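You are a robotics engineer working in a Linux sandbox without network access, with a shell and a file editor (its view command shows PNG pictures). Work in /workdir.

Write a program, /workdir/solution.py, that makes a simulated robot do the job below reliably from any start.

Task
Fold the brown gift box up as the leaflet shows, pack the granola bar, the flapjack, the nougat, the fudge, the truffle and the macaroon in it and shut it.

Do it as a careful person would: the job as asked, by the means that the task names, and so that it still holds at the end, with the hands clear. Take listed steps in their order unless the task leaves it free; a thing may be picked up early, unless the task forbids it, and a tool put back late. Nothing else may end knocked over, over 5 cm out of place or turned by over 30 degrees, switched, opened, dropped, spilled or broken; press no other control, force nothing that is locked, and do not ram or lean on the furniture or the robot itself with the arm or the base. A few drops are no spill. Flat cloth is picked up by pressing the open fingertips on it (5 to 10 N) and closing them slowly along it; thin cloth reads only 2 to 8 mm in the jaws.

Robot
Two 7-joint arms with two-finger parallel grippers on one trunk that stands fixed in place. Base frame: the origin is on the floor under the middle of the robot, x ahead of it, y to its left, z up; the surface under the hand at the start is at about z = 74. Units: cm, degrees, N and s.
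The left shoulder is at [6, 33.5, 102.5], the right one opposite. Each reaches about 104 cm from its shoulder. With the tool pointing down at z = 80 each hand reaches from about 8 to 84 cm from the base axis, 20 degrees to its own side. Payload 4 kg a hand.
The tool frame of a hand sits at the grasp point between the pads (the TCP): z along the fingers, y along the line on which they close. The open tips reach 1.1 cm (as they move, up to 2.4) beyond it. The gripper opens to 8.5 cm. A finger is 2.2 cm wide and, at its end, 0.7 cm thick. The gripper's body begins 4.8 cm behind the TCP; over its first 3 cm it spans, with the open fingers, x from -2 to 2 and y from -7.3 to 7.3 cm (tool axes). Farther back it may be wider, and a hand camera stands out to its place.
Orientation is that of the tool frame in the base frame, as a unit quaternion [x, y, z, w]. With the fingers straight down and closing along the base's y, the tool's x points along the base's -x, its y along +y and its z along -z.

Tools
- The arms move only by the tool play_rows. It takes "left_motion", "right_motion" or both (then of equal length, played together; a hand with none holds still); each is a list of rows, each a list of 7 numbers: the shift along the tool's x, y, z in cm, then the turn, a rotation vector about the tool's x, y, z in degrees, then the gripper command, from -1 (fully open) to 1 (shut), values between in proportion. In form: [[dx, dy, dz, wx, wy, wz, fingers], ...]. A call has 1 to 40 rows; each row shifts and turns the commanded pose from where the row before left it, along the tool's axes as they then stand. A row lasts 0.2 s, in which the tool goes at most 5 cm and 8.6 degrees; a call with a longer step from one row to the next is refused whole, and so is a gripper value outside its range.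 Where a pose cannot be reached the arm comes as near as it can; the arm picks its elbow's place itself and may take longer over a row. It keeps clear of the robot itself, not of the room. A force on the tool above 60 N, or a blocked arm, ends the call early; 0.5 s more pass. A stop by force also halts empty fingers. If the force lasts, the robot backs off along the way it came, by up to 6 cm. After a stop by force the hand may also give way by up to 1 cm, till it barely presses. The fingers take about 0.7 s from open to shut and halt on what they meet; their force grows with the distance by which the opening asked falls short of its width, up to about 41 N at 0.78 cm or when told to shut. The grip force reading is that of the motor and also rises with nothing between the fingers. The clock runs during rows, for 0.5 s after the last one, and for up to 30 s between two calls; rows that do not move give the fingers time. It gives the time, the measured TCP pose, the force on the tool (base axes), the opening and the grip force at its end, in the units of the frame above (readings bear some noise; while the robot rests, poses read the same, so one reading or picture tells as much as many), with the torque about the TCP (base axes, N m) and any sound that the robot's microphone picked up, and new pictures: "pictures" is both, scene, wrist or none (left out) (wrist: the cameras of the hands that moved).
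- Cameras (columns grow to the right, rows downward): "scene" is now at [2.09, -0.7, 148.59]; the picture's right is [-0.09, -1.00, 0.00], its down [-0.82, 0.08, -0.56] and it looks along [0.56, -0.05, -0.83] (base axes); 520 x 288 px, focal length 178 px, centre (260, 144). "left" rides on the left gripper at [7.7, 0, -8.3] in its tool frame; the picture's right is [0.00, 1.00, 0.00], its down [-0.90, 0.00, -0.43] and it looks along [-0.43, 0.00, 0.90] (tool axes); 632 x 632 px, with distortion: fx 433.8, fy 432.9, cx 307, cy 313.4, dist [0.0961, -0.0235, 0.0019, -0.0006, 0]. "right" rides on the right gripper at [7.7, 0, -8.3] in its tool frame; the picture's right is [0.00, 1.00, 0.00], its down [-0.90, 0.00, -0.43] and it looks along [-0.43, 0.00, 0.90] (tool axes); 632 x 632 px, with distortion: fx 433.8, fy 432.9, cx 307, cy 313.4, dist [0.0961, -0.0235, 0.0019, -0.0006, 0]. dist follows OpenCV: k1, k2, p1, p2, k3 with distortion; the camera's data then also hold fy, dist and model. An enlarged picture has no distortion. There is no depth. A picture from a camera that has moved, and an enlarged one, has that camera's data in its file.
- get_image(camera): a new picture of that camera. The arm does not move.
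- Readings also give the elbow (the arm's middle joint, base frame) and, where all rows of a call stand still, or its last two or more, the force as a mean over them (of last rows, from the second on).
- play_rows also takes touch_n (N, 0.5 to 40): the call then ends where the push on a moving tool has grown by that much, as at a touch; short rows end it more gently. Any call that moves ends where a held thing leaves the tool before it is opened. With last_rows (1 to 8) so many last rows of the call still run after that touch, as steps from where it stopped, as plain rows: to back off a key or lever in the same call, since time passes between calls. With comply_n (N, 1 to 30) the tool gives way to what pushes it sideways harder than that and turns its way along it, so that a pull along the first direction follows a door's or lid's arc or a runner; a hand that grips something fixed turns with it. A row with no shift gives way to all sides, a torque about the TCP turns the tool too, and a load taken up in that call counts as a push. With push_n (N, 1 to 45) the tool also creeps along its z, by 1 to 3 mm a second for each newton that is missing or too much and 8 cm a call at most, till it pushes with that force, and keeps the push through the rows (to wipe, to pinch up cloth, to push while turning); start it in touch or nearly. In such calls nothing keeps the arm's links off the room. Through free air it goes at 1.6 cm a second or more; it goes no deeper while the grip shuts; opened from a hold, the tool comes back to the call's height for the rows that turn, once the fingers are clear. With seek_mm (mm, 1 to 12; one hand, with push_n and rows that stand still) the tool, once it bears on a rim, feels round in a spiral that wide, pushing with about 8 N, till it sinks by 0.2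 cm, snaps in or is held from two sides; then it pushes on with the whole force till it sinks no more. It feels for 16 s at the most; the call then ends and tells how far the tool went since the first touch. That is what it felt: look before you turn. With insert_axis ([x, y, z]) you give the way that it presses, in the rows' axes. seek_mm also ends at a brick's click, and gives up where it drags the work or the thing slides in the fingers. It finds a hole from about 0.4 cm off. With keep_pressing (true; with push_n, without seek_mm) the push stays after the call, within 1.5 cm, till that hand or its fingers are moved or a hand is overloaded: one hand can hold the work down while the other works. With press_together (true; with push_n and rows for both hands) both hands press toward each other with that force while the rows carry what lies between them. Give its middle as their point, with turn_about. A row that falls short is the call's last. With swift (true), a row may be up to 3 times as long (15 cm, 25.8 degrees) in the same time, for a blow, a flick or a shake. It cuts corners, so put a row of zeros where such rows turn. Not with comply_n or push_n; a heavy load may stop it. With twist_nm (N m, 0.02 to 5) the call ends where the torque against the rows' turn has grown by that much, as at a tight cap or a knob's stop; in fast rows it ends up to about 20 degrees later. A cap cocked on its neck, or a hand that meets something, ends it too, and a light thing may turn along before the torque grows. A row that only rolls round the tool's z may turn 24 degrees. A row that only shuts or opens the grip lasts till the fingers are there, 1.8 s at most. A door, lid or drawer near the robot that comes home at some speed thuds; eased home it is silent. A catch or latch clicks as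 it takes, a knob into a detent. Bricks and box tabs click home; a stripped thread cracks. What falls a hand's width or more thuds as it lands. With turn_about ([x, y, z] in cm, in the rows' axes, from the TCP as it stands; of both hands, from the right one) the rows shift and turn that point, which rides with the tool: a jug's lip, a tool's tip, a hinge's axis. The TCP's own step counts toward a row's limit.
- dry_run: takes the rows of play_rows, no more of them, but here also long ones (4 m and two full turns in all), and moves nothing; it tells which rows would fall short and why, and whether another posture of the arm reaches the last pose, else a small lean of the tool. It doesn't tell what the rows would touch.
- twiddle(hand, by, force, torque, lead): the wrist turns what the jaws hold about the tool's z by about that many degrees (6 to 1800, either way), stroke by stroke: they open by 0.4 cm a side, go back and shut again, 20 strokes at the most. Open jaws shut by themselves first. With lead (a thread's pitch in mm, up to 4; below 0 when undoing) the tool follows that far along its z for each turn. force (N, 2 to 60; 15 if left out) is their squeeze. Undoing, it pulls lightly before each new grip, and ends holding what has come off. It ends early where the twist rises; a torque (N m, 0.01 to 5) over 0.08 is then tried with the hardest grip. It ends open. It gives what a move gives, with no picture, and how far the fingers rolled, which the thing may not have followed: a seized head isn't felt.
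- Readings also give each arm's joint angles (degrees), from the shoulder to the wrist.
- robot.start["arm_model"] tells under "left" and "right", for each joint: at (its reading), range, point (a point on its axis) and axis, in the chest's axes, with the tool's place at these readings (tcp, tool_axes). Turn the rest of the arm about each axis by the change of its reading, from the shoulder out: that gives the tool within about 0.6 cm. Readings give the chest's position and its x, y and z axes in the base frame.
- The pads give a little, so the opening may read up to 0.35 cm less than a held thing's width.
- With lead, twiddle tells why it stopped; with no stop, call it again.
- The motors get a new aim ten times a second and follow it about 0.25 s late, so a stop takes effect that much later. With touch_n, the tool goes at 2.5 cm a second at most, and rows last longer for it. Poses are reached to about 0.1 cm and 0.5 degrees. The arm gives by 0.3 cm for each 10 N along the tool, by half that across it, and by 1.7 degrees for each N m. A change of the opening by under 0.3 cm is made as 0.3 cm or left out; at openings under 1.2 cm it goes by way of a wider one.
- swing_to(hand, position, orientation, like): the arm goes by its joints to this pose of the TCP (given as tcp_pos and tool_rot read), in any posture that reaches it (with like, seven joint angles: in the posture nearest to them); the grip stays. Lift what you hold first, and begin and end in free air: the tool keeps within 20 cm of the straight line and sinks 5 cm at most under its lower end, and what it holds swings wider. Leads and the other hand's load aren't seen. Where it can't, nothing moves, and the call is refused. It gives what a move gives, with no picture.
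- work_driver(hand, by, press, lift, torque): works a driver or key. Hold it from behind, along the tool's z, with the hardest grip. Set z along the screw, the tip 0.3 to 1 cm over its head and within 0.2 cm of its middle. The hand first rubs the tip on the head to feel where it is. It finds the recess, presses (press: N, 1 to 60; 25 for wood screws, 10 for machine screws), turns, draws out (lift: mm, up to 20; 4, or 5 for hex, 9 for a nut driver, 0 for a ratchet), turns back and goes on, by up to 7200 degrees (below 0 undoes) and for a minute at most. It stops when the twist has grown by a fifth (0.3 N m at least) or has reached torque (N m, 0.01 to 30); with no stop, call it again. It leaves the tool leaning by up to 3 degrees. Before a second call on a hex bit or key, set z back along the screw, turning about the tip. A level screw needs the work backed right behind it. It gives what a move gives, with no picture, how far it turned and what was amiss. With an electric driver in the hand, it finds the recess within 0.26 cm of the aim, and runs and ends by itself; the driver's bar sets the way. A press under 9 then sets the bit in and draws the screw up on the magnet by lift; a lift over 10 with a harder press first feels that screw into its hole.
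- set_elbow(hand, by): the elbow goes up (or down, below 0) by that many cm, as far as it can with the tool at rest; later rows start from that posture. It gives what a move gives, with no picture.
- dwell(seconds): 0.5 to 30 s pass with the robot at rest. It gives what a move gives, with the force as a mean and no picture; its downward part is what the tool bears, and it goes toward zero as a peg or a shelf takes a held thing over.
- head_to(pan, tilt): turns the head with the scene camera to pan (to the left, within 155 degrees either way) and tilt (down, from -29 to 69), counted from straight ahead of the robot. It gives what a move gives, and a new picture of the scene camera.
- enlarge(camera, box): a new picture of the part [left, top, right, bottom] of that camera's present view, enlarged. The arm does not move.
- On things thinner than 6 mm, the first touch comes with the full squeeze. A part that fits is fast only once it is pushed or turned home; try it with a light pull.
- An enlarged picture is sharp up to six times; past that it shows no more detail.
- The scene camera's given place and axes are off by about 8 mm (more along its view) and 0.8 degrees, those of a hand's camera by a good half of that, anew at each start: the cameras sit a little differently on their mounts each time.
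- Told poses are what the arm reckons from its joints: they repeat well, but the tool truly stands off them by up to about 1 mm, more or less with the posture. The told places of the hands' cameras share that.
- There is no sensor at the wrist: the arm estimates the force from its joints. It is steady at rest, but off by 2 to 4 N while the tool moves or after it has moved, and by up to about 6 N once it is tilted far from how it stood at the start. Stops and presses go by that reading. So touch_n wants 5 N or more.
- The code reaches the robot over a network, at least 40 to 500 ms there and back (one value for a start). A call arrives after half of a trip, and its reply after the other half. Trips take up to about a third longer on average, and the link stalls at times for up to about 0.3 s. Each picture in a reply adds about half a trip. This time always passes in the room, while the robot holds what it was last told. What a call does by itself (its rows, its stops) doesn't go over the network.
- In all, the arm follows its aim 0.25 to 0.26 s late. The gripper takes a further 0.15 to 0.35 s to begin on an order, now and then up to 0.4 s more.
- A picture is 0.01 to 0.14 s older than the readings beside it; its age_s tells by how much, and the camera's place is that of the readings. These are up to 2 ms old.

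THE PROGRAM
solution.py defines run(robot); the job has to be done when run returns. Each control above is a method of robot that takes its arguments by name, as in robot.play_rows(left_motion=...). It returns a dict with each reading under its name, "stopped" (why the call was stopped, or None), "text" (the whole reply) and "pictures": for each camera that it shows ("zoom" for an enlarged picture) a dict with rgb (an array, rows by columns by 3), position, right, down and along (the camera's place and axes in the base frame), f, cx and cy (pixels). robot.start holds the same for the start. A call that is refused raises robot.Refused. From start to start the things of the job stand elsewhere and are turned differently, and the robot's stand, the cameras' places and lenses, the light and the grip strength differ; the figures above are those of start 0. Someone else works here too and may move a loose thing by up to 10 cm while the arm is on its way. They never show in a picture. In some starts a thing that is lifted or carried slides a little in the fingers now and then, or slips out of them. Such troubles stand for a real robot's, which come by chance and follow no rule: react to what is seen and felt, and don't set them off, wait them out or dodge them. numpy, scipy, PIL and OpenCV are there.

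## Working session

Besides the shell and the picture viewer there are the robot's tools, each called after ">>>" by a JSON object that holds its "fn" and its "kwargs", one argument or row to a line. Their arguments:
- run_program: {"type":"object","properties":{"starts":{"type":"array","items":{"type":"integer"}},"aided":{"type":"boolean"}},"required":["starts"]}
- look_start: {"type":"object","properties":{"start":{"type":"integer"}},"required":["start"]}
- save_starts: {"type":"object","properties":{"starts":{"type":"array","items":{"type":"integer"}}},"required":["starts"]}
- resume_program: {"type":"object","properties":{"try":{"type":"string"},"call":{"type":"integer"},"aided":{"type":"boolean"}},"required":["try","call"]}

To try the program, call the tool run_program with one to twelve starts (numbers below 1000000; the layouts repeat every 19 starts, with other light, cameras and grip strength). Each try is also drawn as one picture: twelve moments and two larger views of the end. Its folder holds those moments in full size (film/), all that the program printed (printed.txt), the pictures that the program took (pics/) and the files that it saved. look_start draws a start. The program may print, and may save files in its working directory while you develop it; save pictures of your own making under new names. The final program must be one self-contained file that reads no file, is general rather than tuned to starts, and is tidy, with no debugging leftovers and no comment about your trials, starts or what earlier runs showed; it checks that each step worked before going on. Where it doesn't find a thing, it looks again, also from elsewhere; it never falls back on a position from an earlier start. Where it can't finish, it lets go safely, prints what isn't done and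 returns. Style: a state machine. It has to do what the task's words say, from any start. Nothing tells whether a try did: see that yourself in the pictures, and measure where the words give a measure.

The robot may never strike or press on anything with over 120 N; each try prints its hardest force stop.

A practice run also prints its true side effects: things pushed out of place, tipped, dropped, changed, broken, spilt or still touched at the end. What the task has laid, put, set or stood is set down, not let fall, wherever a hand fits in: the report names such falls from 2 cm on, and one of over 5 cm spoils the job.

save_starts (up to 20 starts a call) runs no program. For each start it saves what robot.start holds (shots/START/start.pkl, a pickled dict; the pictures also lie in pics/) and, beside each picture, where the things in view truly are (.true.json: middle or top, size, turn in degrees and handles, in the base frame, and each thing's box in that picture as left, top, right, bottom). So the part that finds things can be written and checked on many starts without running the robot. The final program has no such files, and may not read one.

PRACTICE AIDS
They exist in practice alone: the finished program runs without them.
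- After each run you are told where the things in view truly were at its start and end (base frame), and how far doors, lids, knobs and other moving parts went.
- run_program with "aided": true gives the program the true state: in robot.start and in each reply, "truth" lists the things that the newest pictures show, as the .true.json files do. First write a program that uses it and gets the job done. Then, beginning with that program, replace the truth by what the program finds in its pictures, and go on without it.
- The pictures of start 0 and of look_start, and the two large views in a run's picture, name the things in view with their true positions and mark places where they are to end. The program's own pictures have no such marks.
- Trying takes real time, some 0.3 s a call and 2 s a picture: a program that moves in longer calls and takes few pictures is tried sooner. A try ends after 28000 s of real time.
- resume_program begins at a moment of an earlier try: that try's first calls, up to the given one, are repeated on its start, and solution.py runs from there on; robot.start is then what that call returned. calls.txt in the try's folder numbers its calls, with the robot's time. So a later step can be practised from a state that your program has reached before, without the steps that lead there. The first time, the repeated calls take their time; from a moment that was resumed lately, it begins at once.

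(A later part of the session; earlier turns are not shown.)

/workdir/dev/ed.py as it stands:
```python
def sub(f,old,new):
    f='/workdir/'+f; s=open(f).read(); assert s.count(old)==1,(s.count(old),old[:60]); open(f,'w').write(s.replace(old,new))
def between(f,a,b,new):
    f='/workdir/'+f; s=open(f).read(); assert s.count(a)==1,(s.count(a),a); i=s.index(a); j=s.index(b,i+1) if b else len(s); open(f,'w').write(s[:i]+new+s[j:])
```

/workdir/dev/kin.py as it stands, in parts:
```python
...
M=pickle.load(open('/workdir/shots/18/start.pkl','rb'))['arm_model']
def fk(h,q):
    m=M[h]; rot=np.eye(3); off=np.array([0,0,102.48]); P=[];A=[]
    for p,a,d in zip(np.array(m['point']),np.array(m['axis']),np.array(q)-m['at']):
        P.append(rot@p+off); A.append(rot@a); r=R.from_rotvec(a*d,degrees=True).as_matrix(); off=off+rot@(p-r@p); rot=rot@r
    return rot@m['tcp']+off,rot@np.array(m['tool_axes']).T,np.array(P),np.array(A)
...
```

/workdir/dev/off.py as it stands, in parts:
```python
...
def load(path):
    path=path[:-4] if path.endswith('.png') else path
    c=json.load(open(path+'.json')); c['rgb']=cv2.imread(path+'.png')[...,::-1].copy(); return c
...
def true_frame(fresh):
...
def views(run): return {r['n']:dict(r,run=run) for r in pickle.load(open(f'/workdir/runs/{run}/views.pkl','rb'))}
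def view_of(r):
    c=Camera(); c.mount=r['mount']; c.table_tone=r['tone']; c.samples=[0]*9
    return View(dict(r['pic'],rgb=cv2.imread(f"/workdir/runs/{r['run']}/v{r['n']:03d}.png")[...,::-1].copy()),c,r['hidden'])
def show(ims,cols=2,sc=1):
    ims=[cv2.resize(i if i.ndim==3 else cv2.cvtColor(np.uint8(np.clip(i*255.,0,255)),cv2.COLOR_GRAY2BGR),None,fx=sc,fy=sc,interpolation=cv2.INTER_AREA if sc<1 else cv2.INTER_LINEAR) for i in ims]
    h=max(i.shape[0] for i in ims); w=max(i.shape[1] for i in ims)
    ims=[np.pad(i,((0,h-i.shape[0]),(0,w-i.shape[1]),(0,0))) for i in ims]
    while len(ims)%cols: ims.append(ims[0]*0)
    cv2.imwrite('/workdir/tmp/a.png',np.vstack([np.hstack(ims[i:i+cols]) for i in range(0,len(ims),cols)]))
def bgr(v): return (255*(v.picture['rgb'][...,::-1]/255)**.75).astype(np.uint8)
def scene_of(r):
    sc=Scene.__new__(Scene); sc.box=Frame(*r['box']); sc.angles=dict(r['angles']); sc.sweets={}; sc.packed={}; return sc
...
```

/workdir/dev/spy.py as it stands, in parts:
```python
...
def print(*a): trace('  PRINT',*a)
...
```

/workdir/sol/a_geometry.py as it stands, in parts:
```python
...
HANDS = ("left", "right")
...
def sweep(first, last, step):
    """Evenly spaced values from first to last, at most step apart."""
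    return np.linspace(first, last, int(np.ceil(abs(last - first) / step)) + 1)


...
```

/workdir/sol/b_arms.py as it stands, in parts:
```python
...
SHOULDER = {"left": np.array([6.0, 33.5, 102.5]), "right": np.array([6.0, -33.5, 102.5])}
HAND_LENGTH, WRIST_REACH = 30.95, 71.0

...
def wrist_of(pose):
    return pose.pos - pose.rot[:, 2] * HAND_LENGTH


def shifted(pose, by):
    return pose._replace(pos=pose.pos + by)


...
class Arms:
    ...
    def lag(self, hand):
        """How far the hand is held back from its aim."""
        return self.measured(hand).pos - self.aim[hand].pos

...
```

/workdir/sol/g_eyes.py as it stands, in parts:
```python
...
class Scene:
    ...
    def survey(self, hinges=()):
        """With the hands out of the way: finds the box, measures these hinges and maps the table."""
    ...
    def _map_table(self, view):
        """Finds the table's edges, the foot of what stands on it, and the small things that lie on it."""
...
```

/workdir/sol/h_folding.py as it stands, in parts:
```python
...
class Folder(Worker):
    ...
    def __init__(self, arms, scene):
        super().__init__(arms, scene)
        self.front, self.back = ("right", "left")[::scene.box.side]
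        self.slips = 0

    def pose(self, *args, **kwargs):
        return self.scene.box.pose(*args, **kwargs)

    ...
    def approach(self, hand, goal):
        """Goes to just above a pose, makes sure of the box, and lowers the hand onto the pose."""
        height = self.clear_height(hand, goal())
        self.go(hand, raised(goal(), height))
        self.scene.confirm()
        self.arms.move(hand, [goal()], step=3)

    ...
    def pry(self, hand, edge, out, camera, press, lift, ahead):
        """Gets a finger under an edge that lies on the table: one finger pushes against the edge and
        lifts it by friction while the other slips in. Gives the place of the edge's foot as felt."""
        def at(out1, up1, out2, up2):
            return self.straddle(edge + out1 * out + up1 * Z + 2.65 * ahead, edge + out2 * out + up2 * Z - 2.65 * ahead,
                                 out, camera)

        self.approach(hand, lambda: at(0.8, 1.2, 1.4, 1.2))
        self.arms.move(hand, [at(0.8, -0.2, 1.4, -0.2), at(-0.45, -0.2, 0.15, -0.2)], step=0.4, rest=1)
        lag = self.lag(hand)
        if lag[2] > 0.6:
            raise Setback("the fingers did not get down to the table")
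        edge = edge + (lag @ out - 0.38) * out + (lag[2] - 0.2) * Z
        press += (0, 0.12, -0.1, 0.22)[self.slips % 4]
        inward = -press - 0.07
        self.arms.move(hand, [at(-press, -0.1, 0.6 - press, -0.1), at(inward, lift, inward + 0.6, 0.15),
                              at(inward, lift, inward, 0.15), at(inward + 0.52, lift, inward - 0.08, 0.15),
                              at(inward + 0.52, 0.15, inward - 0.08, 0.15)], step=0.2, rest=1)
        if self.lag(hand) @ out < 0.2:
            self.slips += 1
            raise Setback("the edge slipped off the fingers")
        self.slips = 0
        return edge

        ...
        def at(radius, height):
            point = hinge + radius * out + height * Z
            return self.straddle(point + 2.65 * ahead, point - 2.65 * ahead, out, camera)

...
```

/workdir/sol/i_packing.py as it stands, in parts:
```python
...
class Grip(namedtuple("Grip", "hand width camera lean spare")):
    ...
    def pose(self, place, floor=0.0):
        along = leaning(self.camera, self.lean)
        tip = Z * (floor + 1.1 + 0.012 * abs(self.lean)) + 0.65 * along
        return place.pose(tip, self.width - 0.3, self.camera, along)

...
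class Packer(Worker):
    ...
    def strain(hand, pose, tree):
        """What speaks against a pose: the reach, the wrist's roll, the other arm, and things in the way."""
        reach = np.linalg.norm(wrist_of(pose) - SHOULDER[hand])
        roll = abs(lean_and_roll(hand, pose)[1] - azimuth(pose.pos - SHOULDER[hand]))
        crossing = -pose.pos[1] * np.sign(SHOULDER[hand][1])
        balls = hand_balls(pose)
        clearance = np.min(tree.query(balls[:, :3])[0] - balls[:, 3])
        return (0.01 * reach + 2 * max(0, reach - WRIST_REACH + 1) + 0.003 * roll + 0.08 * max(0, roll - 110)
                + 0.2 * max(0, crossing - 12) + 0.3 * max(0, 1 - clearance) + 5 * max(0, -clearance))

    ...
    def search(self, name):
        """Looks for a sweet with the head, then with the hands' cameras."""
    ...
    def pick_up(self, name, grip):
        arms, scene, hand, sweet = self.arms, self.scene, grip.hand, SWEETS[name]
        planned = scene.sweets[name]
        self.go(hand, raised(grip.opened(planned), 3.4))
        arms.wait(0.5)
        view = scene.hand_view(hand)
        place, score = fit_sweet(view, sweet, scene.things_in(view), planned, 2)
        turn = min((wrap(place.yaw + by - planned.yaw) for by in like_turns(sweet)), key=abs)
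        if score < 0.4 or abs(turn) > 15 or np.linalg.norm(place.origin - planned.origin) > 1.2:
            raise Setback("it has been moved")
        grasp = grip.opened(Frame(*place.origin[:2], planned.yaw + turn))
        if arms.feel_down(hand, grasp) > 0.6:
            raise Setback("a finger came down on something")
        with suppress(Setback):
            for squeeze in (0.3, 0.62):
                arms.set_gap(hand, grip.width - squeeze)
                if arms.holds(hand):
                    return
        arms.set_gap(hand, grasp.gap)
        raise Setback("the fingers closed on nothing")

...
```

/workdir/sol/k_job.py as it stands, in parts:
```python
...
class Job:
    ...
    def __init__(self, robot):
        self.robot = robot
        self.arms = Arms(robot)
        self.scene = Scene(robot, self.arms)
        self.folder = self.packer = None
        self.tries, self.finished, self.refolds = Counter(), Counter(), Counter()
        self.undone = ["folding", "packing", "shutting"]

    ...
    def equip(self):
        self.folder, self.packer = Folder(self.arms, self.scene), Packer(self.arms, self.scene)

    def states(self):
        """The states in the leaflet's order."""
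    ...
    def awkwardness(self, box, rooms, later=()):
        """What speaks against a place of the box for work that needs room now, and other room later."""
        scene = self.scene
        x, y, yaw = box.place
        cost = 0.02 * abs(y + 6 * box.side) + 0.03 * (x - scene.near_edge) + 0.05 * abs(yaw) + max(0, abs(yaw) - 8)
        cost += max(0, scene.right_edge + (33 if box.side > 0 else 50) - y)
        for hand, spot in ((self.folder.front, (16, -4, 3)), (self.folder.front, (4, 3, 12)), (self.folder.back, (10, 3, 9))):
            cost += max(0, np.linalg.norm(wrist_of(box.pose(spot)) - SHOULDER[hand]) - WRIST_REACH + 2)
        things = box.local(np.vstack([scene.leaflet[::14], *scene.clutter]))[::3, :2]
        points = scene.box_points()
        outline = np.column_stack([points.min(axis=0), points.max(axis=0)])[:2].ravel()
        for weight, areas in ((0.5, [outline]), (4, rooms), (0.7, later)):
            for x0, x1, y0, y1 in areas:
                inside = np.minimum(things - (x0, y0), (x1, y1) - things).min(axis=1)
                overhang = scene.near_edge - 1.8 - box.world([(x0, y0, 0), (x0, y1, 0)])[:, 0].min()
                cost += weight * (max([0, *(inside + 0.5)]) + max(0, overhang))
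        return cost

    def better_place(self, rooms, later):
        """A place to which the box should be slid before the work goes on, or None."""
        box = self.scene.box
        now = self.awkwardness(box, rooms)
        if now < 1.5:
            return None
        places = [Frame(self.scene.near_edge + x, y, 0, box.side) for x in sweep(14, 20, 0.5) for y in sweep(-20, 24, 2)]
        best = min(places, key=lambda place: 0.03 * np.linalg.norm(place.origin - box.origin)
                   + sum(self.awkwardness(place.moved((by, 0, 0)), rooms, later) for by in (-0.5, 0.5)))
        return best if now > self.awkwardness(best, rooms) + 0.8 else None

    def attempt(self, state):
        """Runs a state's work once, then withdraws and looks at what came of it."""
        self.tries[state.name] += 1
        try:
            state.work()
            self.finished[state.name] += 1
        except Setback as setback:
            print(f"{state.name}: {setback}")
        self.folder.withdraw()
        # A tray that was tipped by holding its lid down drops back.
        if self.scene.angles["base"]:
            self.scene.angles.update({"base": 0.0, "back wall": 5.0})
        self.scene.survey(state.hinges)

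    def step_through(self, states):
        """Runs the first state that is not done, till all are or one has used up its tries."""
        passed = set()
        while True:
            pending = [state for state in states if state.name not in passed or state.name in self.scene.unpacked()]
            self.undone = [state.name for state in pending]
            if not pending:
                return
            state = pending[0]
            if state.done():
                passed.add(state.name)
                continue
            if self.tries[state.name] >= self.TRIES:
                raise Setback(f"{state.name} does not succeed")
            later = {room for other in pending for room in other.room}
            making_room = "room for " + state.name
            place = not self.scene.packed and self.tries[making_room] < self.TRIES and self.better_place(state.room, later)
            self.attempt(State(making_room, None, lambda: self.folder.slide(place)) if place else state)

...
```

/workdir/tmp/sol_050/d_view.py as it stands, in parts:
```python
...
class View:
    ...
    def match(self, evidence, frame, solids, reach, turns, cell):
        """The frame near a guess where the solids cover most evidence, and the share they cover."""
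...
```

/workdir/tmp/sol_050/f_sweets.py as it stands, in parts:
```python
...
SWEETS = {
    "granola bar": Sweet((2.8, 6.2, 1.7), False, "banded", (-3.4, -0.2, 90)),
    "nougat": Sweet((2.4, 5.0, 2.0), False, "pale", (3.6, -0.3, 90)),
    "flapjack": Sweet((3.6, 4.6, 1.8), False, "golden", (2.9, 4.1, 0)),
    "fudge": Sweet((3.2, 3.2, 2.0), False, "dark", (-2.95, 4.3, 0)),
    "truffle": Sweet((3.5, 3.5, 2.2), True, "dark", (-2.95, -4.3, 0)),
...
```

```bash
cd /workdir; cat > dev/prystat.py <<'E'
import sys,glob,re,os,numpy as np
rows=[]
for n in sys.argv[1:]:
  for d in sorted(glob.glob(f'/workdir/runs/{n}_*')):
    if not os.path.exists(d+'/log.txt'): continue
    st=[(int(m[1]),m[2]) for m in re.finditer(r'^#(\d+) t=\d+ (.*)$',open(d+'/log.txt').read(),re.M)]
    L=open(d+'/moves.txt').read().splitlines()
    P=[i for i,l in enumerate(L) if re.match(r'\d+ \d+ \S*bend/pry ',l)]
    for i in P:
        if i+1 not in P: continue
        c=int(L[i].split()[0]); k=[j for j,s in enumerate(st) if s[0]<c][-1]; name=st[k][1]
        nxt=[s[1] for s in st[k+1:] if not s[1].startswith('room')][:1]
        def get(l):
            o={}
            for m in re.finditer(r' ([lr]) \[([^]]*)\] lag \[([^]]*)\] F \[([^]]*)\] (\S+)',l):
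                o[m[1]]=[np.array(m[j].split(),float) for j in(2,3,4)]+[float(m[5])]
            return o
        a,b=get(L[i]),get(L[i+1]); h=[x for x in a if a[x][3]>2][0]; o=[x for x in a if x!=h][0]
        sh={'far side':'fs','near side':'ns','far wing':'fwg','near wing':'nwg','flap':'f'}[name]
        ang=re.search(r' %s=(\S+)'%sh,L[i+1]); ax=1 if name=='flap' else 0; sg=-1 if 'near' in name else 1
        rows.append((name,h,f"{d.split('/')[-1].replace('start',''):7s} c{c:<3d} lag1 {a[h][1][ax]*sg:.2f} z{a[h][1][2]:.2f} F{a[h][2][ax]*sg:.0f},{a[h][2][2]:.0f} | lag2 {b[h][1][ax]*sg:.2f} z{b[h][1][2]:+.2f} F{b[h][2][ax]*sg:.0f},{b[h][2][2]:.0f} hold{(a[o][1][ax]-b[o][1][ax])*sg:+.2f} a={ang[1] if ang else '-'} {'FAIL' if nxt==[name] else ''}"))
last=None
for r in sorted(rows,key=lambda r:r[:2]):
    if r[:2]!=last: print(*r[:2]); last=r[:2]
    print('  ',r[2])
E
python3 dev/prystat.py 050 051
```

```text
far side l
   050_12  c67  lag1 0.38 z0.28 F7,6 | lag2 0.50 z+0.04 F9,0 hold+0.02 a=9 
   050_14  c48  lag1 0.37 z0.18 F7,2 | lag2 0.49 z+0.01 F8,-2 hold+0.04 a=8 
   051_42  c57  lag1 0.31 z0.26 F4,2 | lag2 0.47 z+0.09 F9,-3 hold+0.06 a=9 
   051_44  c48  lag1 0.38 z0.26 F8,-0 | lag2 0.43 z+0.08 F10,-2 hold+0.04 a=9 
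far side r
   050_17  c48  lag1 0.41 z0.23 F8,2 | lag2 0.42 z-0.01 F7,-3 hold+0.08 a=8 
   050_18  c49  lag1 0.26 z0.20 F7,3 | lag2 0.45 z+0.06 F8,-1 hold+0.02 a=9 
   050_5   c72  lag1 0.22 z0.23 F6,4 | lag2 0.44 z+0.12 F8,-0 hold+0.05 a=9 
   050_8   c58  lag1 0.41 z0.28 F6,4 | lag2 0.47 z+0.10 F8,-1 hold+0.03 a=9 
   051_39  c48  lag1 0.29 z0.24 F6,3 | lag2 0.50 z+0.04 F8,-2 hold+0.04 a=8 
   051_40  c49  lag1 0.23 z0.23 F6,4 | lag2 0.46 z+0.05 F8,-2 hold+0.07 a=9 
   051_41  c50  lag1 0.45 z0.30 F4,5 | lag2 0.36 z+0.03 F8,-4 hold+0.01 a=8 
   051_45  c49  lag1 0.16 z0.27 F2,2 | lag2 0.38 z+0.08 F6,-1 hold+0.12 a=8 
   051_48  c73  lag1 0.35 z0.26 F7,2 | lag2 0.44 z+0.10 F10,-2 hold+0.08 a=10 
   051_49  c49  lag1 0.35 z0.17 F7,1 | lag2 0.50 z+0.11 F8,-1 hold+0.05 a=9 
   051_51  c41  lag1 0.45 z0.20 F8,2 | lag2 0.48 z+0.06 F8,-1 hold+0.02 a=9 
   051_53  c48  lag1 0.26 z0.26 F2,5 | lag2 0.42 z+0.06 F8,-2 hold+0.00 a=9 
   051_54  c49  lag1 0.40 z0.25 F6,3 | lag2 0.47 z+0.07 F7,-1 hold+0.03 a=9 
   051_55  c48  lag1 0.44 z0.22 F6,2 | lag2 0.40 z-0.02 F9,-0 hold+0.03 a=8 
far wing l
   050_17  c255 lag1 0.40 z0.30 F9,1 | lag2 0.33 z+0.11 F8,0 hold+0.02 a=13 
   050_18  c219 lag1 0.37 z0.28 F4,2 | lag2 0.48 z+0.10 F7,-2 hold+0.01 a=11 
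   050_5   c244 lag1 0.40 z0.26 F4,3 | lag2 0.11 z+0.13 F1,4 hold+0.00 a=- FAIL
   050_5   c258 lag1 0.34 z0.27 F5,2 | lag2 0.10 z+0.15 F-0,4 hold-0.01 a=- FAIL
   050_5   c272 lag1 0.36 z0.26 F5,2 | lag2 0.54 z+0.06 F8,-4 hold+0.01 a=10 
   050_8   c220 lag1 0.43 z0.26 F3,7 | lag2 0.42 z-0.01 F5,-0 hold+0.04 a=9 
   051_39  c212 lag1 0.42 z0.27 F7,3 | lag2 0.33 z+0.05 F6,-1 hold+0.19 a=11 
   051_40  c221 lag1 0.27 z0.23 F3,3 | lag2 0.55 z+0.10 F9,-2 hold+0.02 a=12 
   051_41  c211 lag1 0.37 z0.25 F4,3 | lag2 0.56 z+0.06 F9,-1 hold+0.00 a=10 
   051_45  c349 lag1 0.31 z0.24 F3,2 | lag2 0.58 z+0.16 F9,-1 hold+0.05 a=12 
   051_48  c235 lag1 0.38 z0.24 F7,1 | lag2 0.55 z+0.09 F9,-1 hold+0.04 a=12 
   051_49  c220 lag1 0.41 z0.28 F6,2 | lag2 0.48 z+0.08 F7,-1 hold+0.12 a=11 
   051_51  c211 lag1 0.53 z0.25 F3,5 | lag2 0.56 z-0.01 F7,-2 hold+0.00 a=8 
   051_53  c220 lag1 0.37 z0.27 F2,3 | lag2 0.53 z+0.01 F7,-2 hold+0.03 a=10 
   051_54  c213 lag1 0.33 z0.26 F6,4 | lag2 0.49 z+0.06 F11,-2 hold+0.10 a=11 
   051_55  c212 lag1 0.38 z0.29 F4,2 | lag2 0.45 z+0.02 F7,-2 hold+0.07 a=12 
far wing r
   050_12  c289 lag1 0.47 z0.23 F7,-2 | lag2 0.39 z+0.14 F5,-3 hold+0.01 a=12 
   050_14  c218 lag1 0.44 z0.26 F7,4 | lag2 0.43 z-0.00 F7,-1 hold+0.05 a=10 
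   051_42  c271 lag1 0.34 z0.20 F8,2 | lag2 0.54 z+0.04 F11,-2 hold+0.02 a=12 
   051_44  c236 lag1 0.49 z0.19 F9,3 | lag2 0.48 z+0.10 F10,-2 hold+0.07 a=12 
flap l
   050_17  c319 lag1 0.42 z0.27 F3,5 | lag2 0.53 z-0.07 F5,-1 hold+0.00 a=8 
   050_18  c281 lag1 0.40 z0.28 F7,3 | lag2 0.66 z+0.01 F11,-1 hold+0.00 a=12 
   050_5   c306 lag1 0.38 z0.25 F8,5 | lag2 0.68 z-0.06 F11,-1 hold+0.00 a=11 
   050_8   c254 lag1 0.37 z0.26 F7,9 | lag2 0.53 z-0.07 F8,-0 hold-0.01 a=10 
   051_41  c245 lag1 0.24 z0.24 F4,5 | lag2 0.64 z-0.11 F12,-1 hold-0.01 a=10 
   051_45  c383 lag1 0.37 z0.24 F9,6 | lag2 0.68 z-0.01 F13,-1 hold-0.01 a=12 
   051_48  c269 lag1 0.25 z0.20 F5,3 | lag2 0.67 z+0.02 F10,-0 hold+0.00 a=11 
   051_49  c254 lag1 0.31 z0.29 F5,6 | lag2 0.61 z+0.02 F13,-0 hold+0.00 a=12 
   051_51  c245 lag1 0.32 z0.26 F7,6 | lag2 0.63 z-0.00 F12,1 hold+0.00 a=12 
   051_53  c254 lag1 0.30 z0.27 F6,7 | lag2 0.64 z-0.09 F12,-1 hold+0.00 a=11 
   051_55  c246 lag1 0.33 z0.26 F4,4 | lag2 0.62 z-0.01 F8,-3 hold+0.00 a=11 
flap r
   050_12  c380 lag1 0.31 z0.25 F5,6 | lag2 0.69 z-0.09 F12,-0 hold-0.01 a=11 
   050_14  c252 lag1 0.29 z0.22 F6,7 | lag2 0.55 z-0.11 F8,-0 hold+0.00 a=8 
   051_42  c305 lag1 0.24 z0.24 F4,1 | lag2 0.66 z+0.02 F10,-1 hold-0.01 a=12 
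   051_44  c304 lag1 0.38 z0.21 F3,4 | lag2 0.65 z+0.00 F10,0 hold-0.01 a=11 
near side l
   050_12  c85  lag1 0.31 z0.25 F5,7 | lag2 0.38 z-0.10 F6,3 hold+0.15 a=- FAIL
   050_12  c102 lag1 0.32 z0.24 F6,8 | lag2 0.02 z+0.14 F1,4 hold+0.20 a=- FAIL
   050_12  c116 lag1 0.28 z0.27 F5,10 | lag2 0.35 z-0.13 F5,1 hold+0.13 a=- FAIL
   050_12  c133 lag1 0.28 z0.25 F5,6 | lag2 0.34 z-0.09 F5,1 hold+0.11 a=5 
   050_14  c73  lag1 0.29 z0.19 F7,8 | lag2 0.27 z-0.09 F5,-1 hold+0.26 a=6 
   051_42  c74  lag1 0.34 z0.23 F5,5 | lag2 -0.01 z+0.18 F0,2 hold+0.24 a=- FAIL
   051_42  c88  lag1 0.36 z0.27 F8,6 | lag2 -0.10 z+0.13 F0,-0 hold+0.26 a=- FAIL
   051_42  c103 lag1 0.35 z0.26 F8,5 | lag2 -0.10 z+0.14 F1,-1 hold+0.18 a=- FAIL
   051_42  c117 lag1 0.34 z0.27 F7,6 | lag2 0.36 z-0.06 F6,-3 hold+0.32 a=7 
   051_44  c65  lag1 0.25 z0.25 F7,2 | lag2 0.02 z+0.14 F0,-0 hold+0.21 a=- FAIL
   051_44  c79  lag1 0.27 z0.24 F6,3 | lag2 0.27 z-0.03 F6,-2 hold+0.26 a=7 
near side r
   050_17  c65  lag1 0.21 z0.24 F7,6 | lag2 0.28 z-0.09 F5,-1 hold+0.22 a=5 
   050_18  c74  lag1 0.41 z0.23 F7,9 | lag2 0.30 z-0.09 F3,1 hold+0.19 a=5 
   050_5   c98  lag1 0.41 z0.24 F9,8 | lag2 0.40 z-0.06 F5,1 hold+0.12 a=7 
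   050_8   c75  lag1 0.23 z0.27 F8,8 | lag2 0.35 z-0.14 F5,1 hold+0.14 a=6 
   051_39  c65  lag1 0.41 z0.24 F6,5 | lag2 0.53 z-0.14 F7,-0 hold+0.05 a=6 
   051_40  c75  lag1 0.45 z0.24 F5,6 | lag2 0.42 z-0.08 F5,-2 hold+0.10 a=7 
   051_41  c67  lag1 0.41 z0.28 F8,14 | lag2 0.35 z-0.12 F6,0 hold+0.16 a=5 
   051_45  c66  lag1 0.49 z0.22 F9,10 | lag2 0.41 z-0.09 F8,-2 hold+0.20 a=5 FAIL
   051_45  c83  lag1 0.50 z0.24 F10,7 | lag2 0.38 z-0.05 F7,1 hold+0.17 a=- FAIL
   051_45  c100 lag1 0.50 z0.23 F9,10 | lag2 0.05 z+0.15 F2,6 hold+0.15 a=- FAIL
   051_45  c122 lag1 0.61 z0.24 F11,11 | lag2 0.14 z+0.13 F4,6 hold+0.13 a=- FAIL
   051_45  c136 lag1 0.43 z0.25 F8,9 | lag2 0.32 z+0.03 F6,2 hold+0.14 a=- FAIL
   051_45  c153 lag1 0.52 z0.24 F12,12 | lag2 0.39 z-0.05 F7,1 hold+0.12 a=- FAIL
   051_45  c170 lag1 0.55 z0.23 F9,12 | lag2 0.37 z-0.02 F5,4 hold+0.11 a=- FAIL
   051_45  c188 lag1 0.48 z0.24 F10,12 | lag2 0.38 z-0.11 F7,-1 hold+0.16 a=6 
   051_48  c90  lag1 0.28 z0.24 F8,5 | lag2 0.32 z-0.10 F6,-0 hold+0.16 a=6 
   051_49  c74  lag1 0.29 z0.22 F5,6 | lag2 0.38 z-0.12 F5,-1 hold+0.15 a=6 
   051_51  c66  lag1 0.20 z0.21 F7,7 | lag2 0.29 z-0.11 F5,-2 hold+0.17 a=6 
   051_53  c73  lag1 0.46 z0.25 F8,11 | lag2 0.37 z-0.11 F7,2 hold+0.11 a=6 
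   051_54  c66  lag1 0.29 z0.24 F6,7 | lag2 0.46 z-0.10 F7,0 hold+0.05 a=7 
   051_55  c65  lag1 0.25 z0.22 F6,5 | lag2 0.31 z-0.09 F3,-1 hold+0.18 a=5 
near wing l
   050_17  c272 lag1 0.30 z0.26 F5,7 | lag2 0.02 z+0.16 F-1,2 hold+0.19 a=- FAIL
   050_17  c286 lag1 0.30 z0.26 F5,4 | lag2 -0.03 z+0.19 F-0,0 hold+0.13 a=- FAIL
   050_17  c301 lag1 0.31 z0.27 F7,10 | lag2 0.45 z-0.14 F5,0 hold+0.19 a=7 
   050_18  c236 lag1 0.26 z0.28 F6,6 | lag2 -0.06 z+0.12 F1,2 hold+0.14 a=- FAIL
   050_18  c250 lag1 0.25 z0.26 F5,6 | lag2 -0.06 z+0.13 F-0,2 hold+0.12 a=- FAIL
   050_18  c264 lag1 0.26 z0.27 F7,6 | lag2 0.48 z-0.08 F8,-2 hold+0.20 a=7 
   050_5   c289 lag1 0.30 z0.25 F8,6 | lag2 0.49 z-0.12 F6,-0 hold+0.15 a=8 
   050_8   c237 lag1 0.42 z0.23 F10,14 | lag2 0.30 z-0.12 F7,4 hold+0.10 a=- 
   051_41  c228 lag1 0.30 z0.25 F6,7 | lag2 0.50 z-0.11 F8,-2 hold+0.20 a=7 
   051_45  c366 lag1 0.32 z0.23 F7,8 | lag2 0.46 z-0.10 F8,-1 hold+0.20 a=7 
   051_48  c252 lag1 0.33 z0.23 F7,8 | lag2 0.44 z-0.08 F9,0 hold+0.19 a=7 
   051_49  c237 lag1 0.20 z0.27 F6,7 | lag2 0.44 z-0.08 F5,-2 hold+0.22 a=8 
   051_51  c228 lag1 0.30 z0.25 F8,10 | lag2 0.39 z-0.12 F8,0 hold+0.20 a=8 
   051_53  c237 lag1 0.33 z0.27 F7,9 | lag2 0.43 z-0.14 F9,1 hold+0.21 a=8 
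   051_55  c229 lag1 0.28 z0.23 F7,8 | lag2 0.36 z-0.13 F6,1 hold+0.23 a=7 
near wing r
   050_12  c306 lag1 0.20 z0.23 F4,4 | lag2 0.11 z+0.15 F1,1 hold+0.04 a=- FAIL
   050_12  c320 lag1 0.35 z0.22 F5,6 | lag2 0.01 z+0.14 F1,1 hold+0.04 a=- FAIL
   050_12  c334 lag1 0.41 z0.24 F10,9 | lag2 0.01 z+0.14 F2,1 hold+0.01 a=- FAIL
   050_12  c348 lag1 0.13 z0.24 F7,3 | lag2 0.05 z+0.13 F1,2 hold+0.05 a=- FAIL
   050_12  c362 lag1 0.16 z0.22 F4,4 | lag2 0.54 z-0.08 F10,-3 hold+0.13 a=7 
   050_14  c235 lag1 0.37 z0.24 F7,9 | lag2 0.42 z-0.10 F7,1 hold+0.07 a=2 
   051_42  c288 lag1 0.38 z0.20 F5,6 | lag2 0.49 z-0.13 F5,0 hold+0.18 a=7 
   051_44  c253 lag1 0.44 z0.24 F7,9 | lag2 0.45 z-0.07 F4,1 hold+0.03 a=- FAIL
   051_44  c270 lag1 0.34 z0.21 F3,7 | lag2 0.50 z-0.03 F5,3 hold+0.04 a=- FAIL
   051_44  c287 lag1 0.32 z0.20 F5,9 | lag2 0.54 z-0.12 F5,-1 hold+0.08 a=6 
```

```bash
cd /workdir; python3 - <<'E'
import sys; sys.path.insert(0,'dev')
from kin import *
for h in M:
    print(h,np.array(M[h]['range']).tolist())
    for j4 in (M[h]['range'][3][1],M[h]['range'][3][1]-3):
        for j5 in (0,-20,20):
            t,r,P,A=fk(h,[15,14,29,j4,j5,68,14]); print(j4,j5,np.linalg.norm(P[5]-P[1]).round(1),np.linalg.norm(t-r[:,2]*30.95-[6,33.5 if h=='left' else -33.5,102.5]).round(1))
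E
grep -h -m2 'TEXT' runs/051_start40/log.txt | tail -1; dev/mv 051_start40 234 238; cat dev/x3.py dev/gs.py; sed -n 1,60p dev/off.py
```

```text
left [[-175.0, 175.0], [-126.0, 126.0], [-175.0, 175.0], [2.0, 145.0], [-175.0, 175.0], [-117.0, 117.0], [-175.0, 175.0]]
145.0 0 24.6 24.7
145.0 -20 24.6 24.7
145.0 20 24.6 24.7
142.0 0 26.2 26.3
142.0 -20 26.2 26.3
142.0 20 26.2 26.3
right [[-175.0, 175.0], [-126.0, 126.0], [-175.0, 175.0], [2.0, 145.0], [-175.0, 175.0], [-117.0, 117.0], [-175.0, 175.0]]
145.0 0 24.6 24.7
145.0 -20 24.6 24.7
145.0 20 24.6 24.7
142.0 0 26.2 26.3
142.0 -20 26.2 26.3
142.0 20 26.2 26.3
   TEXT 237 left hand out of reach, approached as far as the arm can: row 2 (row 2: joint 4 at its end (1 is at the shoulder); short by 2.1 cm and 0.0 degrees)
234 436 fold_wing/hold_lid/hold r [-0 18.4 0.6] d[-0 -0.03 1.4] F[-5 -12 26] 0.0 21 E -6 bw=6 fs=89 fwg=93 j7 [15, 57] 
235 440 bend/pry/approach/go l [-14.4 22 7.4] d[-0.03 -0.04 0.07] F[-2 1 -0] 4.0 0 r [-0 18.4 0.6] d[-0 -0.02 1.4] F[-5 -12 26] 0.0 21 E -6 bw=6 fs=89 fwg=93 j7 [-33, 57] 
 confirm 236 [39.7 2 2] err [0.01 0.23 -0.04] b=5 bw=0/6 
237 444 fold_wing/bend/pry/approach l [-14.3 21.8 5.4] d[0.06 -0.22 4.21] F[-1 -1 -0] 4.0 0 r [0 18.3 0.6] d[-0 -0.02 1.4] F[-5 -12 26] 0.0 21 E -6 bw=6 fs=89 fwg=93 j7 [-108, 57] 
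238 448 withdraw/go_home E -24 ffe=90 fwg=93 fw=90 iw=99 wt=80 j7 [-49, 15] 
def prepare():
    def steps(self,states):
        arms,sc=self.arms,self.scene
        sc.overview(); T=dict(SPY.fresh); f=open('grips.txt','w')
        for name in ('granola bar','nougat','flapjack','macaroon'):
            k=T[name]; w=SWEETS[name].size[0]-.1*SWEETS[name].cupped; hand=HANDS[int(k['centre'][1]<0)]
            sc.find_sweets(list(SWEETS)); pl=sc.sweets[name]; place=Frame(*k['centre'][:2],pl.yaw)
            g=min((Grip(hand,w,heading(t),0,2.4) for t in (90,270)),key=lambda g:abs(wrap(azimuth(g.pose(place).rot[:,0])-azimuth(place.origin-SHOULDER[hand]))))
            self.packer.go(hand,g.opened(place))
            def rd(): return arms.reading[hand+'_opening'],arms.reading[hand+'_finger_force']
            for i in range(5):
                for far,sq,mov in ((2.4,.3,0),(2.4,.5,0),(.1,.5,0),(.1,.25,1),(2.4,.25,1),(2.4,.18,0),(.1,.25,0)):
                    arms.set_gap(hand,w+far); t=SPY.t; a=arms.aim[hand]._replace(gap=w-sq)
                    if mov: arms.move(hand,[shifted(a,Z*.05),a]*(1 if far<1 else 2))
                    else: arms.set_gap(hand,w-sq)
                    r=rd(); t=SPY.t-t; arms.wait(.5)
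                    _print(name[:3],far,sq,mov,*r,round(t,1),*rd(),file=f,flush=True)
            arms.set_gap(hand,w+2.4); self.packer.withdraw()
    Job.step_through=steps
import glob,sys,collections,numpy as np
R=collections.defaultdict(list)
for f in sorted(glob.glob(f'/workdir/runs/{sys.argv[1]}_*/grips.txt')):
    for l in open(f):
        a=l.split(); R[tuple(a[1:4])].append((f.split('start')[1][:2]+a[0],*map(float,a[4:])))
for k,v in R.items():
    md=np.median([r[3] for r in v]); odd=[r for r in v if max(r[2],r[5])>15 or r[3]>md+.7]
    print(k,len(v),'med F',np.median([r[5] for r in v]),'t',md,'odd',len(odd),' '.join(f'{r[0]}:{r[2]:.0f},{r[5]:.0f}({r[3]})' for r in odd[:9]))
# offline helpers: exec the solution parts
import glob,json,pickle,time,os,sys
exec(''.join(open(f).read() for f in sorted(glob.glob('/workdir/sol/*.py'))))
np.set_printoptions(precision=2,suppress=True,linewidth=200)
def load(path):
    path=path[:-4] if path.endswith('.png') else path
    c=json.load(open(path+'.json')); c['rgb']=cv2.imread(path+'.png')[...,::-1].copy(); return c
PIV={'right side':(8.65,0),'left side':(-8.65,0),'front wall':(0,-8.15),'back wall':(0,8.15)}
FLATP={'lid':((0,12.95),(0,20.63)),'lid flap':((0,28.26),(0,30.23)),'inner wall':((0,-13.65),(0,-16.02)),'wall top':((0,-12.95),(0,-13.33)),'right lid wing':((8.2,20.63),(10.05,20.92)),'left lid wing':((-8.2,20.63),(-10.05,20.92)),
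 'right front ear':((11.12,-7.84),(11.06,-10.76)),'left front ear':((-11.12,-7.84),(-11.06,-10.76)),'right back ear':((11.12,7.8),(11.04,10.51)),'left back ear':((-11.12,7.8),(-11.04,10.51))}
def true_frame(fresh):
    k=fresh.get('inside'); A=[];W=[]
    if k: A=[(0,0.16)]; W=[k['top'][:2]]
    k=k or fresh['brown gift box']
    for n,v in fresh.items():
        if n in PIV: A.append(PIV[n]); W.append(v['pivot'][:2])
        if n in FLATP and v['centre'][2]<74.5 and v['pivot'][2]<74.5: A+=FLATP[n]; W+=[v['pivot'][:2],v['centre'][:2]]
    A=np.array(A)@[1,1j]; W=np.array(W)@[1,1j]
    r=((W-W.mean())*np.conj(A-A.mean())).sum()+33*np.exp(1j*np.radians(k['yaw'])); r/=abs(r); c=W.mean()-r*A.mean(); yaw=np.degrees(np.angle(r))
    return Frame(c.real,c.imag,yaw,1) if abs(yaw)<90 else Frame(c.real,c.imag,wrap(yaw+180),-1)
FLAT0={n:0. for n in PANELS}
def draw(view,frame,angles,sc=2,edges=None):
    im=cv2.resize((255*(view.picture['rgb'][...,::-1]/255)**.75).astype(np.uint8),None,fx=sc,fy=sc,interpolation=cv2.INTER_CUBIC)
    for n,s in fold_up(angles).items():
        cv2.polylines(im,[np.int32(((view.project(frame.world(carried(s,PANELS[n].corners)))+.5)*sc-.5)*16)],True,(255,80,0),1,cv2.LINE_AA,4)
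    if edges is not None:
        for p in edges.found: cv2.circle(im,np.int32((p+.5)*sc),1,(0,0,255),-1)
    return im
def views(run): return {r['n']:dict(r,run=run) for r in pickle.load(open(f'/workdir/runs/{run}/views.pkl','rb'))}
def view_of(r):
    c=Camera(); c.mount=r['mount']; c.table_tone=r['tone']; c.samples=[0]*9
    return View(dict(r['pic'],rgb=cv2.imread(f"/workdir/runs/{r['run']}/v{r['n']:03d}.png")[...,::-1].copy()),c,r['hidden'])
def show(ims,cols=2,sc=1):
    ims=[cv2.resize(i if i.ndim==3 else cv2.cvtColor(np.uint8(np.clip(i*255.,0,255)),cv2.COLOR_GRAY2BGR),None,fx=sc,fy=sc,interpolation=cv2.INTER_AREA if sc<1 else cv2.INTER_LINEAR) for i in ims]
    h=max(i.shape[0] for i in ims); w=max(i.shape[1] for i in ims)
    ims=[np.pad(i,((0,h-i.shape[0]),(0,w-i.shape[1]),(0,0))) for i in ims]
    while len(ims)%cols: ims.append(ims[0]*0)
    cv2.imwrite('/workdir/tmp/a.png',np.vstack([np.hstack(ims[i:i+cols]) for i in range(0,len(ims),cols)]))
def bgr(v): return (255*(v.picture['rgb'][...,::-1]/255)**.75).astype(np.uint8)
def scene_of(r):
    sc=Scene.__new__(Scene); sc.box=Frame(*r['box']); sc.angles=dict(r['angles']); sc.sweets={}; sc.packed={}; return sc
def trace(*a): pass
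```

```bash
cd /workdir; cp -r sol tmp/sol_053; python3 - <<'E'
exec(open('dev/ed.py').read())
sub('sol/b_arms.py','HAND_LENGTH, WRIST_REACH = 30.95, 71.0','HAND_LENGTH = 30.95\nWRIST_NEAREST, WRIST_FARTHEST = 24.0, 71.0')
sub('sol/b_arms.py','''def shifted(pose, by):''','''def out_of_reach(hand, pose, margin):
    """By how much the wrist is too far from its shoulder or too near to it."""
    reach = np.linalg.norm(wrist_of(pose) - SHOULDER[hand])
    return max(0, reach + margin - WRIST_FARTHEST, WRIST_NEAREST + margin - reach)


def shifted(pose, by):''')
sub('sol/i_packing.py','2 * max(0, reach - WRIST_REACH + 1)','2 * out_of_reach(hand, pose, 1)')
sub('sol/i_packing.py','self.width - 0.3,','self.width - 0.5,')
sub('sol/i_packing.py','(0.3, 0.62)','(0.5, 0.82)')
f='sol/k_job.py'
sub(f,'cost += max(0, np.linalg.norm(wrist_of(box.pose(spot)) - SHOULDER[hand]) - WRIST_REACH + 2)','cost += out_of_reach(hand, box.pose(spot), 2)\n        cost += sum(max(0, 3 - np.linalg.norm(box.origin - place.origin)) for place in self.unlucky)')
sub(f,'''                cost += weight * (max([0, *(inside + 0.5)]) + max(0, overhang))''','''                middle = box.pose(((x0 + x1) / 2, (y0 + y1) / 2, 0))
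                cramp = out_of_reach(HANDS[int(middle.pos[1] < 0)], middle, 1.5)
                cost += weight * (max([0, *(inside + 0.5)]) + max(0, overhang) + cramp)''')
sub(f,'''        self.undone = ["folding"''','''        self.unlucky = []
        self.undone = ["folding"''')
sub(f,'''                passed.add(state.name)
                continue
''','''                passed.add(state.name)
                self.unlucky.clear()
                continue
''')
sub(f,'''        self.scene.survey(state.hinges)
''','''        self.scene.survey(state.hinges)
        # Work that keeps failing at one place of the box is tried at another.
        if state.room and self.tries[state.name] % 4 == 0:
            self.unlucky.append(self.scene.box)
''')
f='sol/h_folding.py'
sub(f,'        self.slips = 0\n\n    def pose','        self.pried = Counter()\n\n    def pose')
sub(f,'''        self.approach(hand, lambda: at(0.8, 1.2, 1.4, 1.2))
''','''        self.approach(hand, lambda: at(0.8, 1.2, 1.4, 1.2))
        press += (0, 0.12, -0.1, 0.22)[self.pried[tuple(edge)] % 4]
        self.pried[tuple(edge)] += 1
''')
sub(f,'''        edge = edge + (lag @ out - 0.38) * out + (lag[2] - 0.2) * Z
        press += (0, 0.12, -0.1, 0.22)[self.slips % 4]
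        inward = -press - 0.07
''','''        # Under a push away from the robot, the prying arm sags and the holding one gives way.
        give = max(0, -out[0])
        edge = edge + (lag @ out - 0.38 - 0.1 * give) * out + (lag[2] - 0.2) * Z
        lift += 0.25 * give
        inward = -press - 0.07
''')
sub(f,'''            self.slips += 1
''','')
sub(f,'''        self.slips = 0
''','')
E
grep -n WRIST_REACH sol/*; python3 - <<'E'
import pickle
for i in range(0,19,2):
    s=pickle.load(open(f'/workdir/shots/{i}/start.pkl','rb')); print(s['chest position'],end=' ')
E
cat > dev/places.py <<'E'
# which places would be chosen along the job, from the first survey of a run
exec(open('/workdir/dev/off.py').read())
for run in sys.argv[1:]:
    V=views(run); r=[v for v in V.values() if 'overview' in v['who'] and 'survey' in v['who']][0]
    sc=scene_of(r); sc.box=true_frame(r['truth']); sc._map_table(view_of(r))
    J=Job.__new__(Job); J.scene=sc; J.arms=None; J.unlucky=[]; J.equip(); st=J.states(); out=[]
    for i,s in enumerate(st):
        if s.name in SWEETS: break
        later={room for o in st[i:] for room in o.room}
        p=J.better_place(s.room,later)
        if p: sc.box=p; out.append(f'{s.name}->({p.place[0]:.1f},{p.place[1]:.0f})')
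        c=J.awkwardness(sc.box,s.room)
        if c>1.5: out.append(f'[{s.name} {c:.1f}]')
    print(run,'L',int(run.split('start')[1])%19,'edge',round(sc.near_edge,1),round(sc.right_edge),*out)
E
echo; python3 dev/places.py $(ls runs | grep -e ^051 -e ^050) 042_start0 042_start9 034_start30 034_start22 2>&1 | tail -30
```

```text
[-0.0, 0.0, 102.48] [0.0, -0.02, 102.47] [-0.0, -0.0, 102.48] [0.01, -0.0, 102.5] [0.01, -0.01, 102.47] [0.0, -0.01, 102.48] [0.0, 0.0, 102.48] [-0.01, -0.01, 102.49] [-0.01, 0.0, 102.48] [0.0, 0.02, 102.47] 
050_start12 L 12 edge 28.0 -49 cameras->(44.0,0) [cameras 1.8] [far side 1.8] [near side 1.8] [back ears 1.8] [front ears 1.8] [front crease 1.8] [front wall 1.8] [tabs 1.8] [back crease 1.8] [back wall 1.8] [lid laid back 1.8] [far wing 1.8] [near wing 1.8] [flap 1.8] [lid up 1.8]
050_start14 L 14 edge 26.5 -51 cameras->(42.5,6)
050_start17 L 17 edge 32.5 -55 cameras->(49.0,-4)
050_start18 L 18 edge 25.6 -53 cameras->(42.1,-6)
050_start5 L 5 edge 21.1 -47 cameras->(37.1,-8)
050_start8 L 8 edge 27.4 -51 cameras->(43.9,0)
051_start39 L 1 edge 23.5 -46 cameras->(40.0,-4) [cameras 1.8] [far side 1.8] near side->(42.5,0)
051_start40 L 2 edge 21.4 -47 cameras->(38.4,-12) near side->(37.9,-10) back crease->(36.4,-12)
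051_start41 L 3 edge 23.5 -47 cameras->(40.0,-6)
051_start42 L 4 edge 32.5 -47 cameras->(49.0,6) [cameras 3.6] [far side 3.6] [near side 3.6] back ears->(46.5,6) [back ears 2.3] [front ears 2.3] [front crease 2.3] [front wall 2.3] [tabs 2.3] [back crease 2.3] [back wall 2.3] [lid laid back 2.3] [far wing 2.3] near wing->(47.5,6) [near wing 2.8] [flap 2.8] [lid up 2.8]
051_start44 L 6 edge 25.9 -56 cameras->(42.4,2)
051_start45 L 7 edge 25.6 -55 cameras->(41.6,-14)
051_start48 L 10 edge 27.1 -50 far side->(43.6,-2)
051_start49 L 11 edge 21.4 -46 cameras->(36.9,-8) near side->(37.9,-8)
051_start51 L 13 edge 22.0 -48 near side->(38.5,-10)
051_start53 L 15 edge 23.5 -48 cameras->(40.0,-6)
051_start54 L 16 edge 23.2 -52 cameras->(43.2,6) front crease->(43.2,14) near wing->(38.2,-6) [near wing 3.0] flap->(37.2,8)
051_start55 L 17 edge 31.9 -56 cameras->(48.4,-4)
042_start0 L 0 edge 27.4 -46 cameras->(43.9,-10)
042_start9 L 9 edge 24.4 -47 near side->(40.9,-6)
Traceback (most recent call last):
  File "/workdir/dev/places.py", line 4, in <module>
    V=views(run); r=[v for v in V.values() if 'overview' in v['who'] and 'survey' in v['who']][0]
  File "<string>", line 29, in views
FileNotFoundError: [Errno 2] No such file or directory: '/workdir/runs/034_start30/views.pkl'
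```

```bash
cd /workdir; python3 - <<'E'
exec(open('/workdir/dev/off.py').read())
ims=[]
for run in ('051_start39','051_start54','051_start40'):
    V=views(run); R=[v for v in V.values() if 'overview' in v['who'] and 'survey' in v['who']]
    for r in (R[0],R[-1]):
        ims.append(bgr(view_of(r)))
    print(run,{n:np.round(k['centre'][:2]).tolist() for n,k in R[0]['truth'].items() if n in SWEETS or 'leaf' in n},R[-1]['box'])
show(ims,2,.8)
E
```

```text
051_start39 {'granola bar': [66.0, 0.0], 'flapjack': [63.0, 7.0], 'nougat': [51.0, -22.0], 'fudge': [64.0, 14.0], 'truffle': [67.0, -18.0], 'macaroon': [57.0, -1.0]} (np.float64(39.61368665557041), np.float64(10.256907566730813), np.float64(-0.0949434895169872), 1)
051_start54 {'granola bar': [63.0, 15.0], 'flapjack': [49.0, -16.0], 'nougat': [67.0, 26.0], 'fudge': [62.0, -14.0], 'truffle': [58.0, -32.0], 'macaroon': [42.0, -21.0]} (np.float64(38.96143038063818), np.float64(7.346766025864186), np.float64(4.069463477435867), 1)
051_start40 {'granola bar': [58.0, 31.0], 'flapjack': [59.0, 8.0], 'nougat': [67.0, 11.0], 'fudge': [54.0, 15.0], 'truffle': [60.0, -20.0], 'macaroon': [63.0, -8.0]} (np.float64(39.81646668493181), np.float64(2.206987298531478), np.float64(2.4045567799129612), 1)
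```

View /workdir/tmp/a.png

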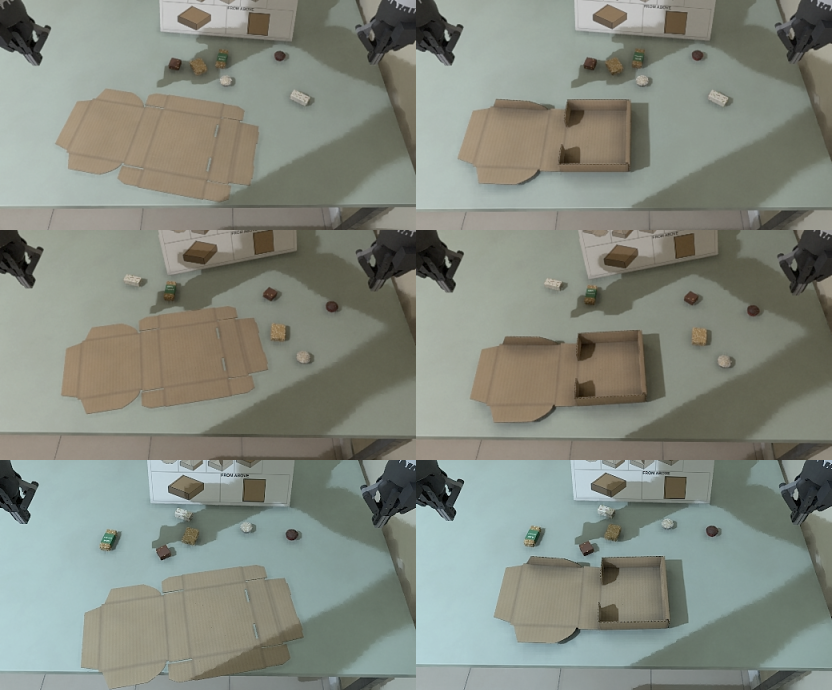

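```bash
cd /workdir; python3 - <<'E'
exec(open('dev/ed.py').read())
sub('sol/k_job.py','sweep(14, 20, 0.5)','sweep(14, 25, 0.5)')
E
time python3 dev/places.py $(ls runs | grep -e ^051 -e ^050) 042_start0 042_start9 2>&1 | cut -c1-170; dev/mk
```

```text
050_start12 L 12 edge 28.0 -49 cameras->(44.0,0) [cameras 1.8] [far side 1.8] [near side 1.8] [back ears 1.8] [front ears 1.8] [front crease 1.8] [front wall 1.8] [tabs 1
050_start14 L 14 edge 26.5 -51 cameras->(42.5,6)
050_start17 L 17 edge 32.5 -55 cameras->(49.0,-4)
050_start18 L 18 edge 25.6 -53 cameras->(42.1,-6)
050_start5 L 5 edge 21.1 -47 cameras->(37.1,-8)
050_start8 L 8 edge 27.4 -51 cameras->(43.9,0)
051_start39 L 1 edge 23.5 -46 cameras->(40.0,-4) [cameras 1.8] [far side 1.8] near side->(42.5,0)
051_start40 L 2 edge 21.4 -47 cameras->(38.4,-12) near side->(37.9,-10) back crease->(36.4,-12)
051_start41 L 3 edge 23.5 -47 cameras->(40.0,-6)
051_start42 L 4 edge 32.5 -47 cameras->(49.0,6) [cameras 3.6] [far side 3.6] [near side 3.6] back ears->(46.5,6) [back ears 2.3] [front ears 2.3] [front crease 2.3] [fron
051_start44 L 6 edge 25.9 -56 cameras->(42.4,2)
051_start45 L 7 edge 25.6 -55 cameras->(41.6,-14)
051_start48 L 10 edge 27.1 -50 far side->(43.6,-2)
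051_start49 L 11 edge 21.4 -46 cameras->(36.9,-8) near side->(37.9,-8)
051_start51 L 13 edge 22.0 -48 near side->(38.5,-10)
051_start53 L 15 edge 23.5 -48 cameras->(40.0,-6)
051_start54 L 16 edge 23.2 -52 cameras->(44.2,6) front crease->(43.7,14) [front crease 1.6] [front wall 1.6] [tabs 1.6] [back crease 1.6] [back wall 1.6] [lid laid back 1
051_start55 L 17 edge 31.9 -56 cameras->(48.4,-4)
042_start0 L 0 edge 27.4 -46 cameras->(43.9,-10)
042_start9 L 9 edge 24.4 -47 near side->(40.9,-6)
real	1m38.517s
user	1m38.383s
sys	0m0.190s
```

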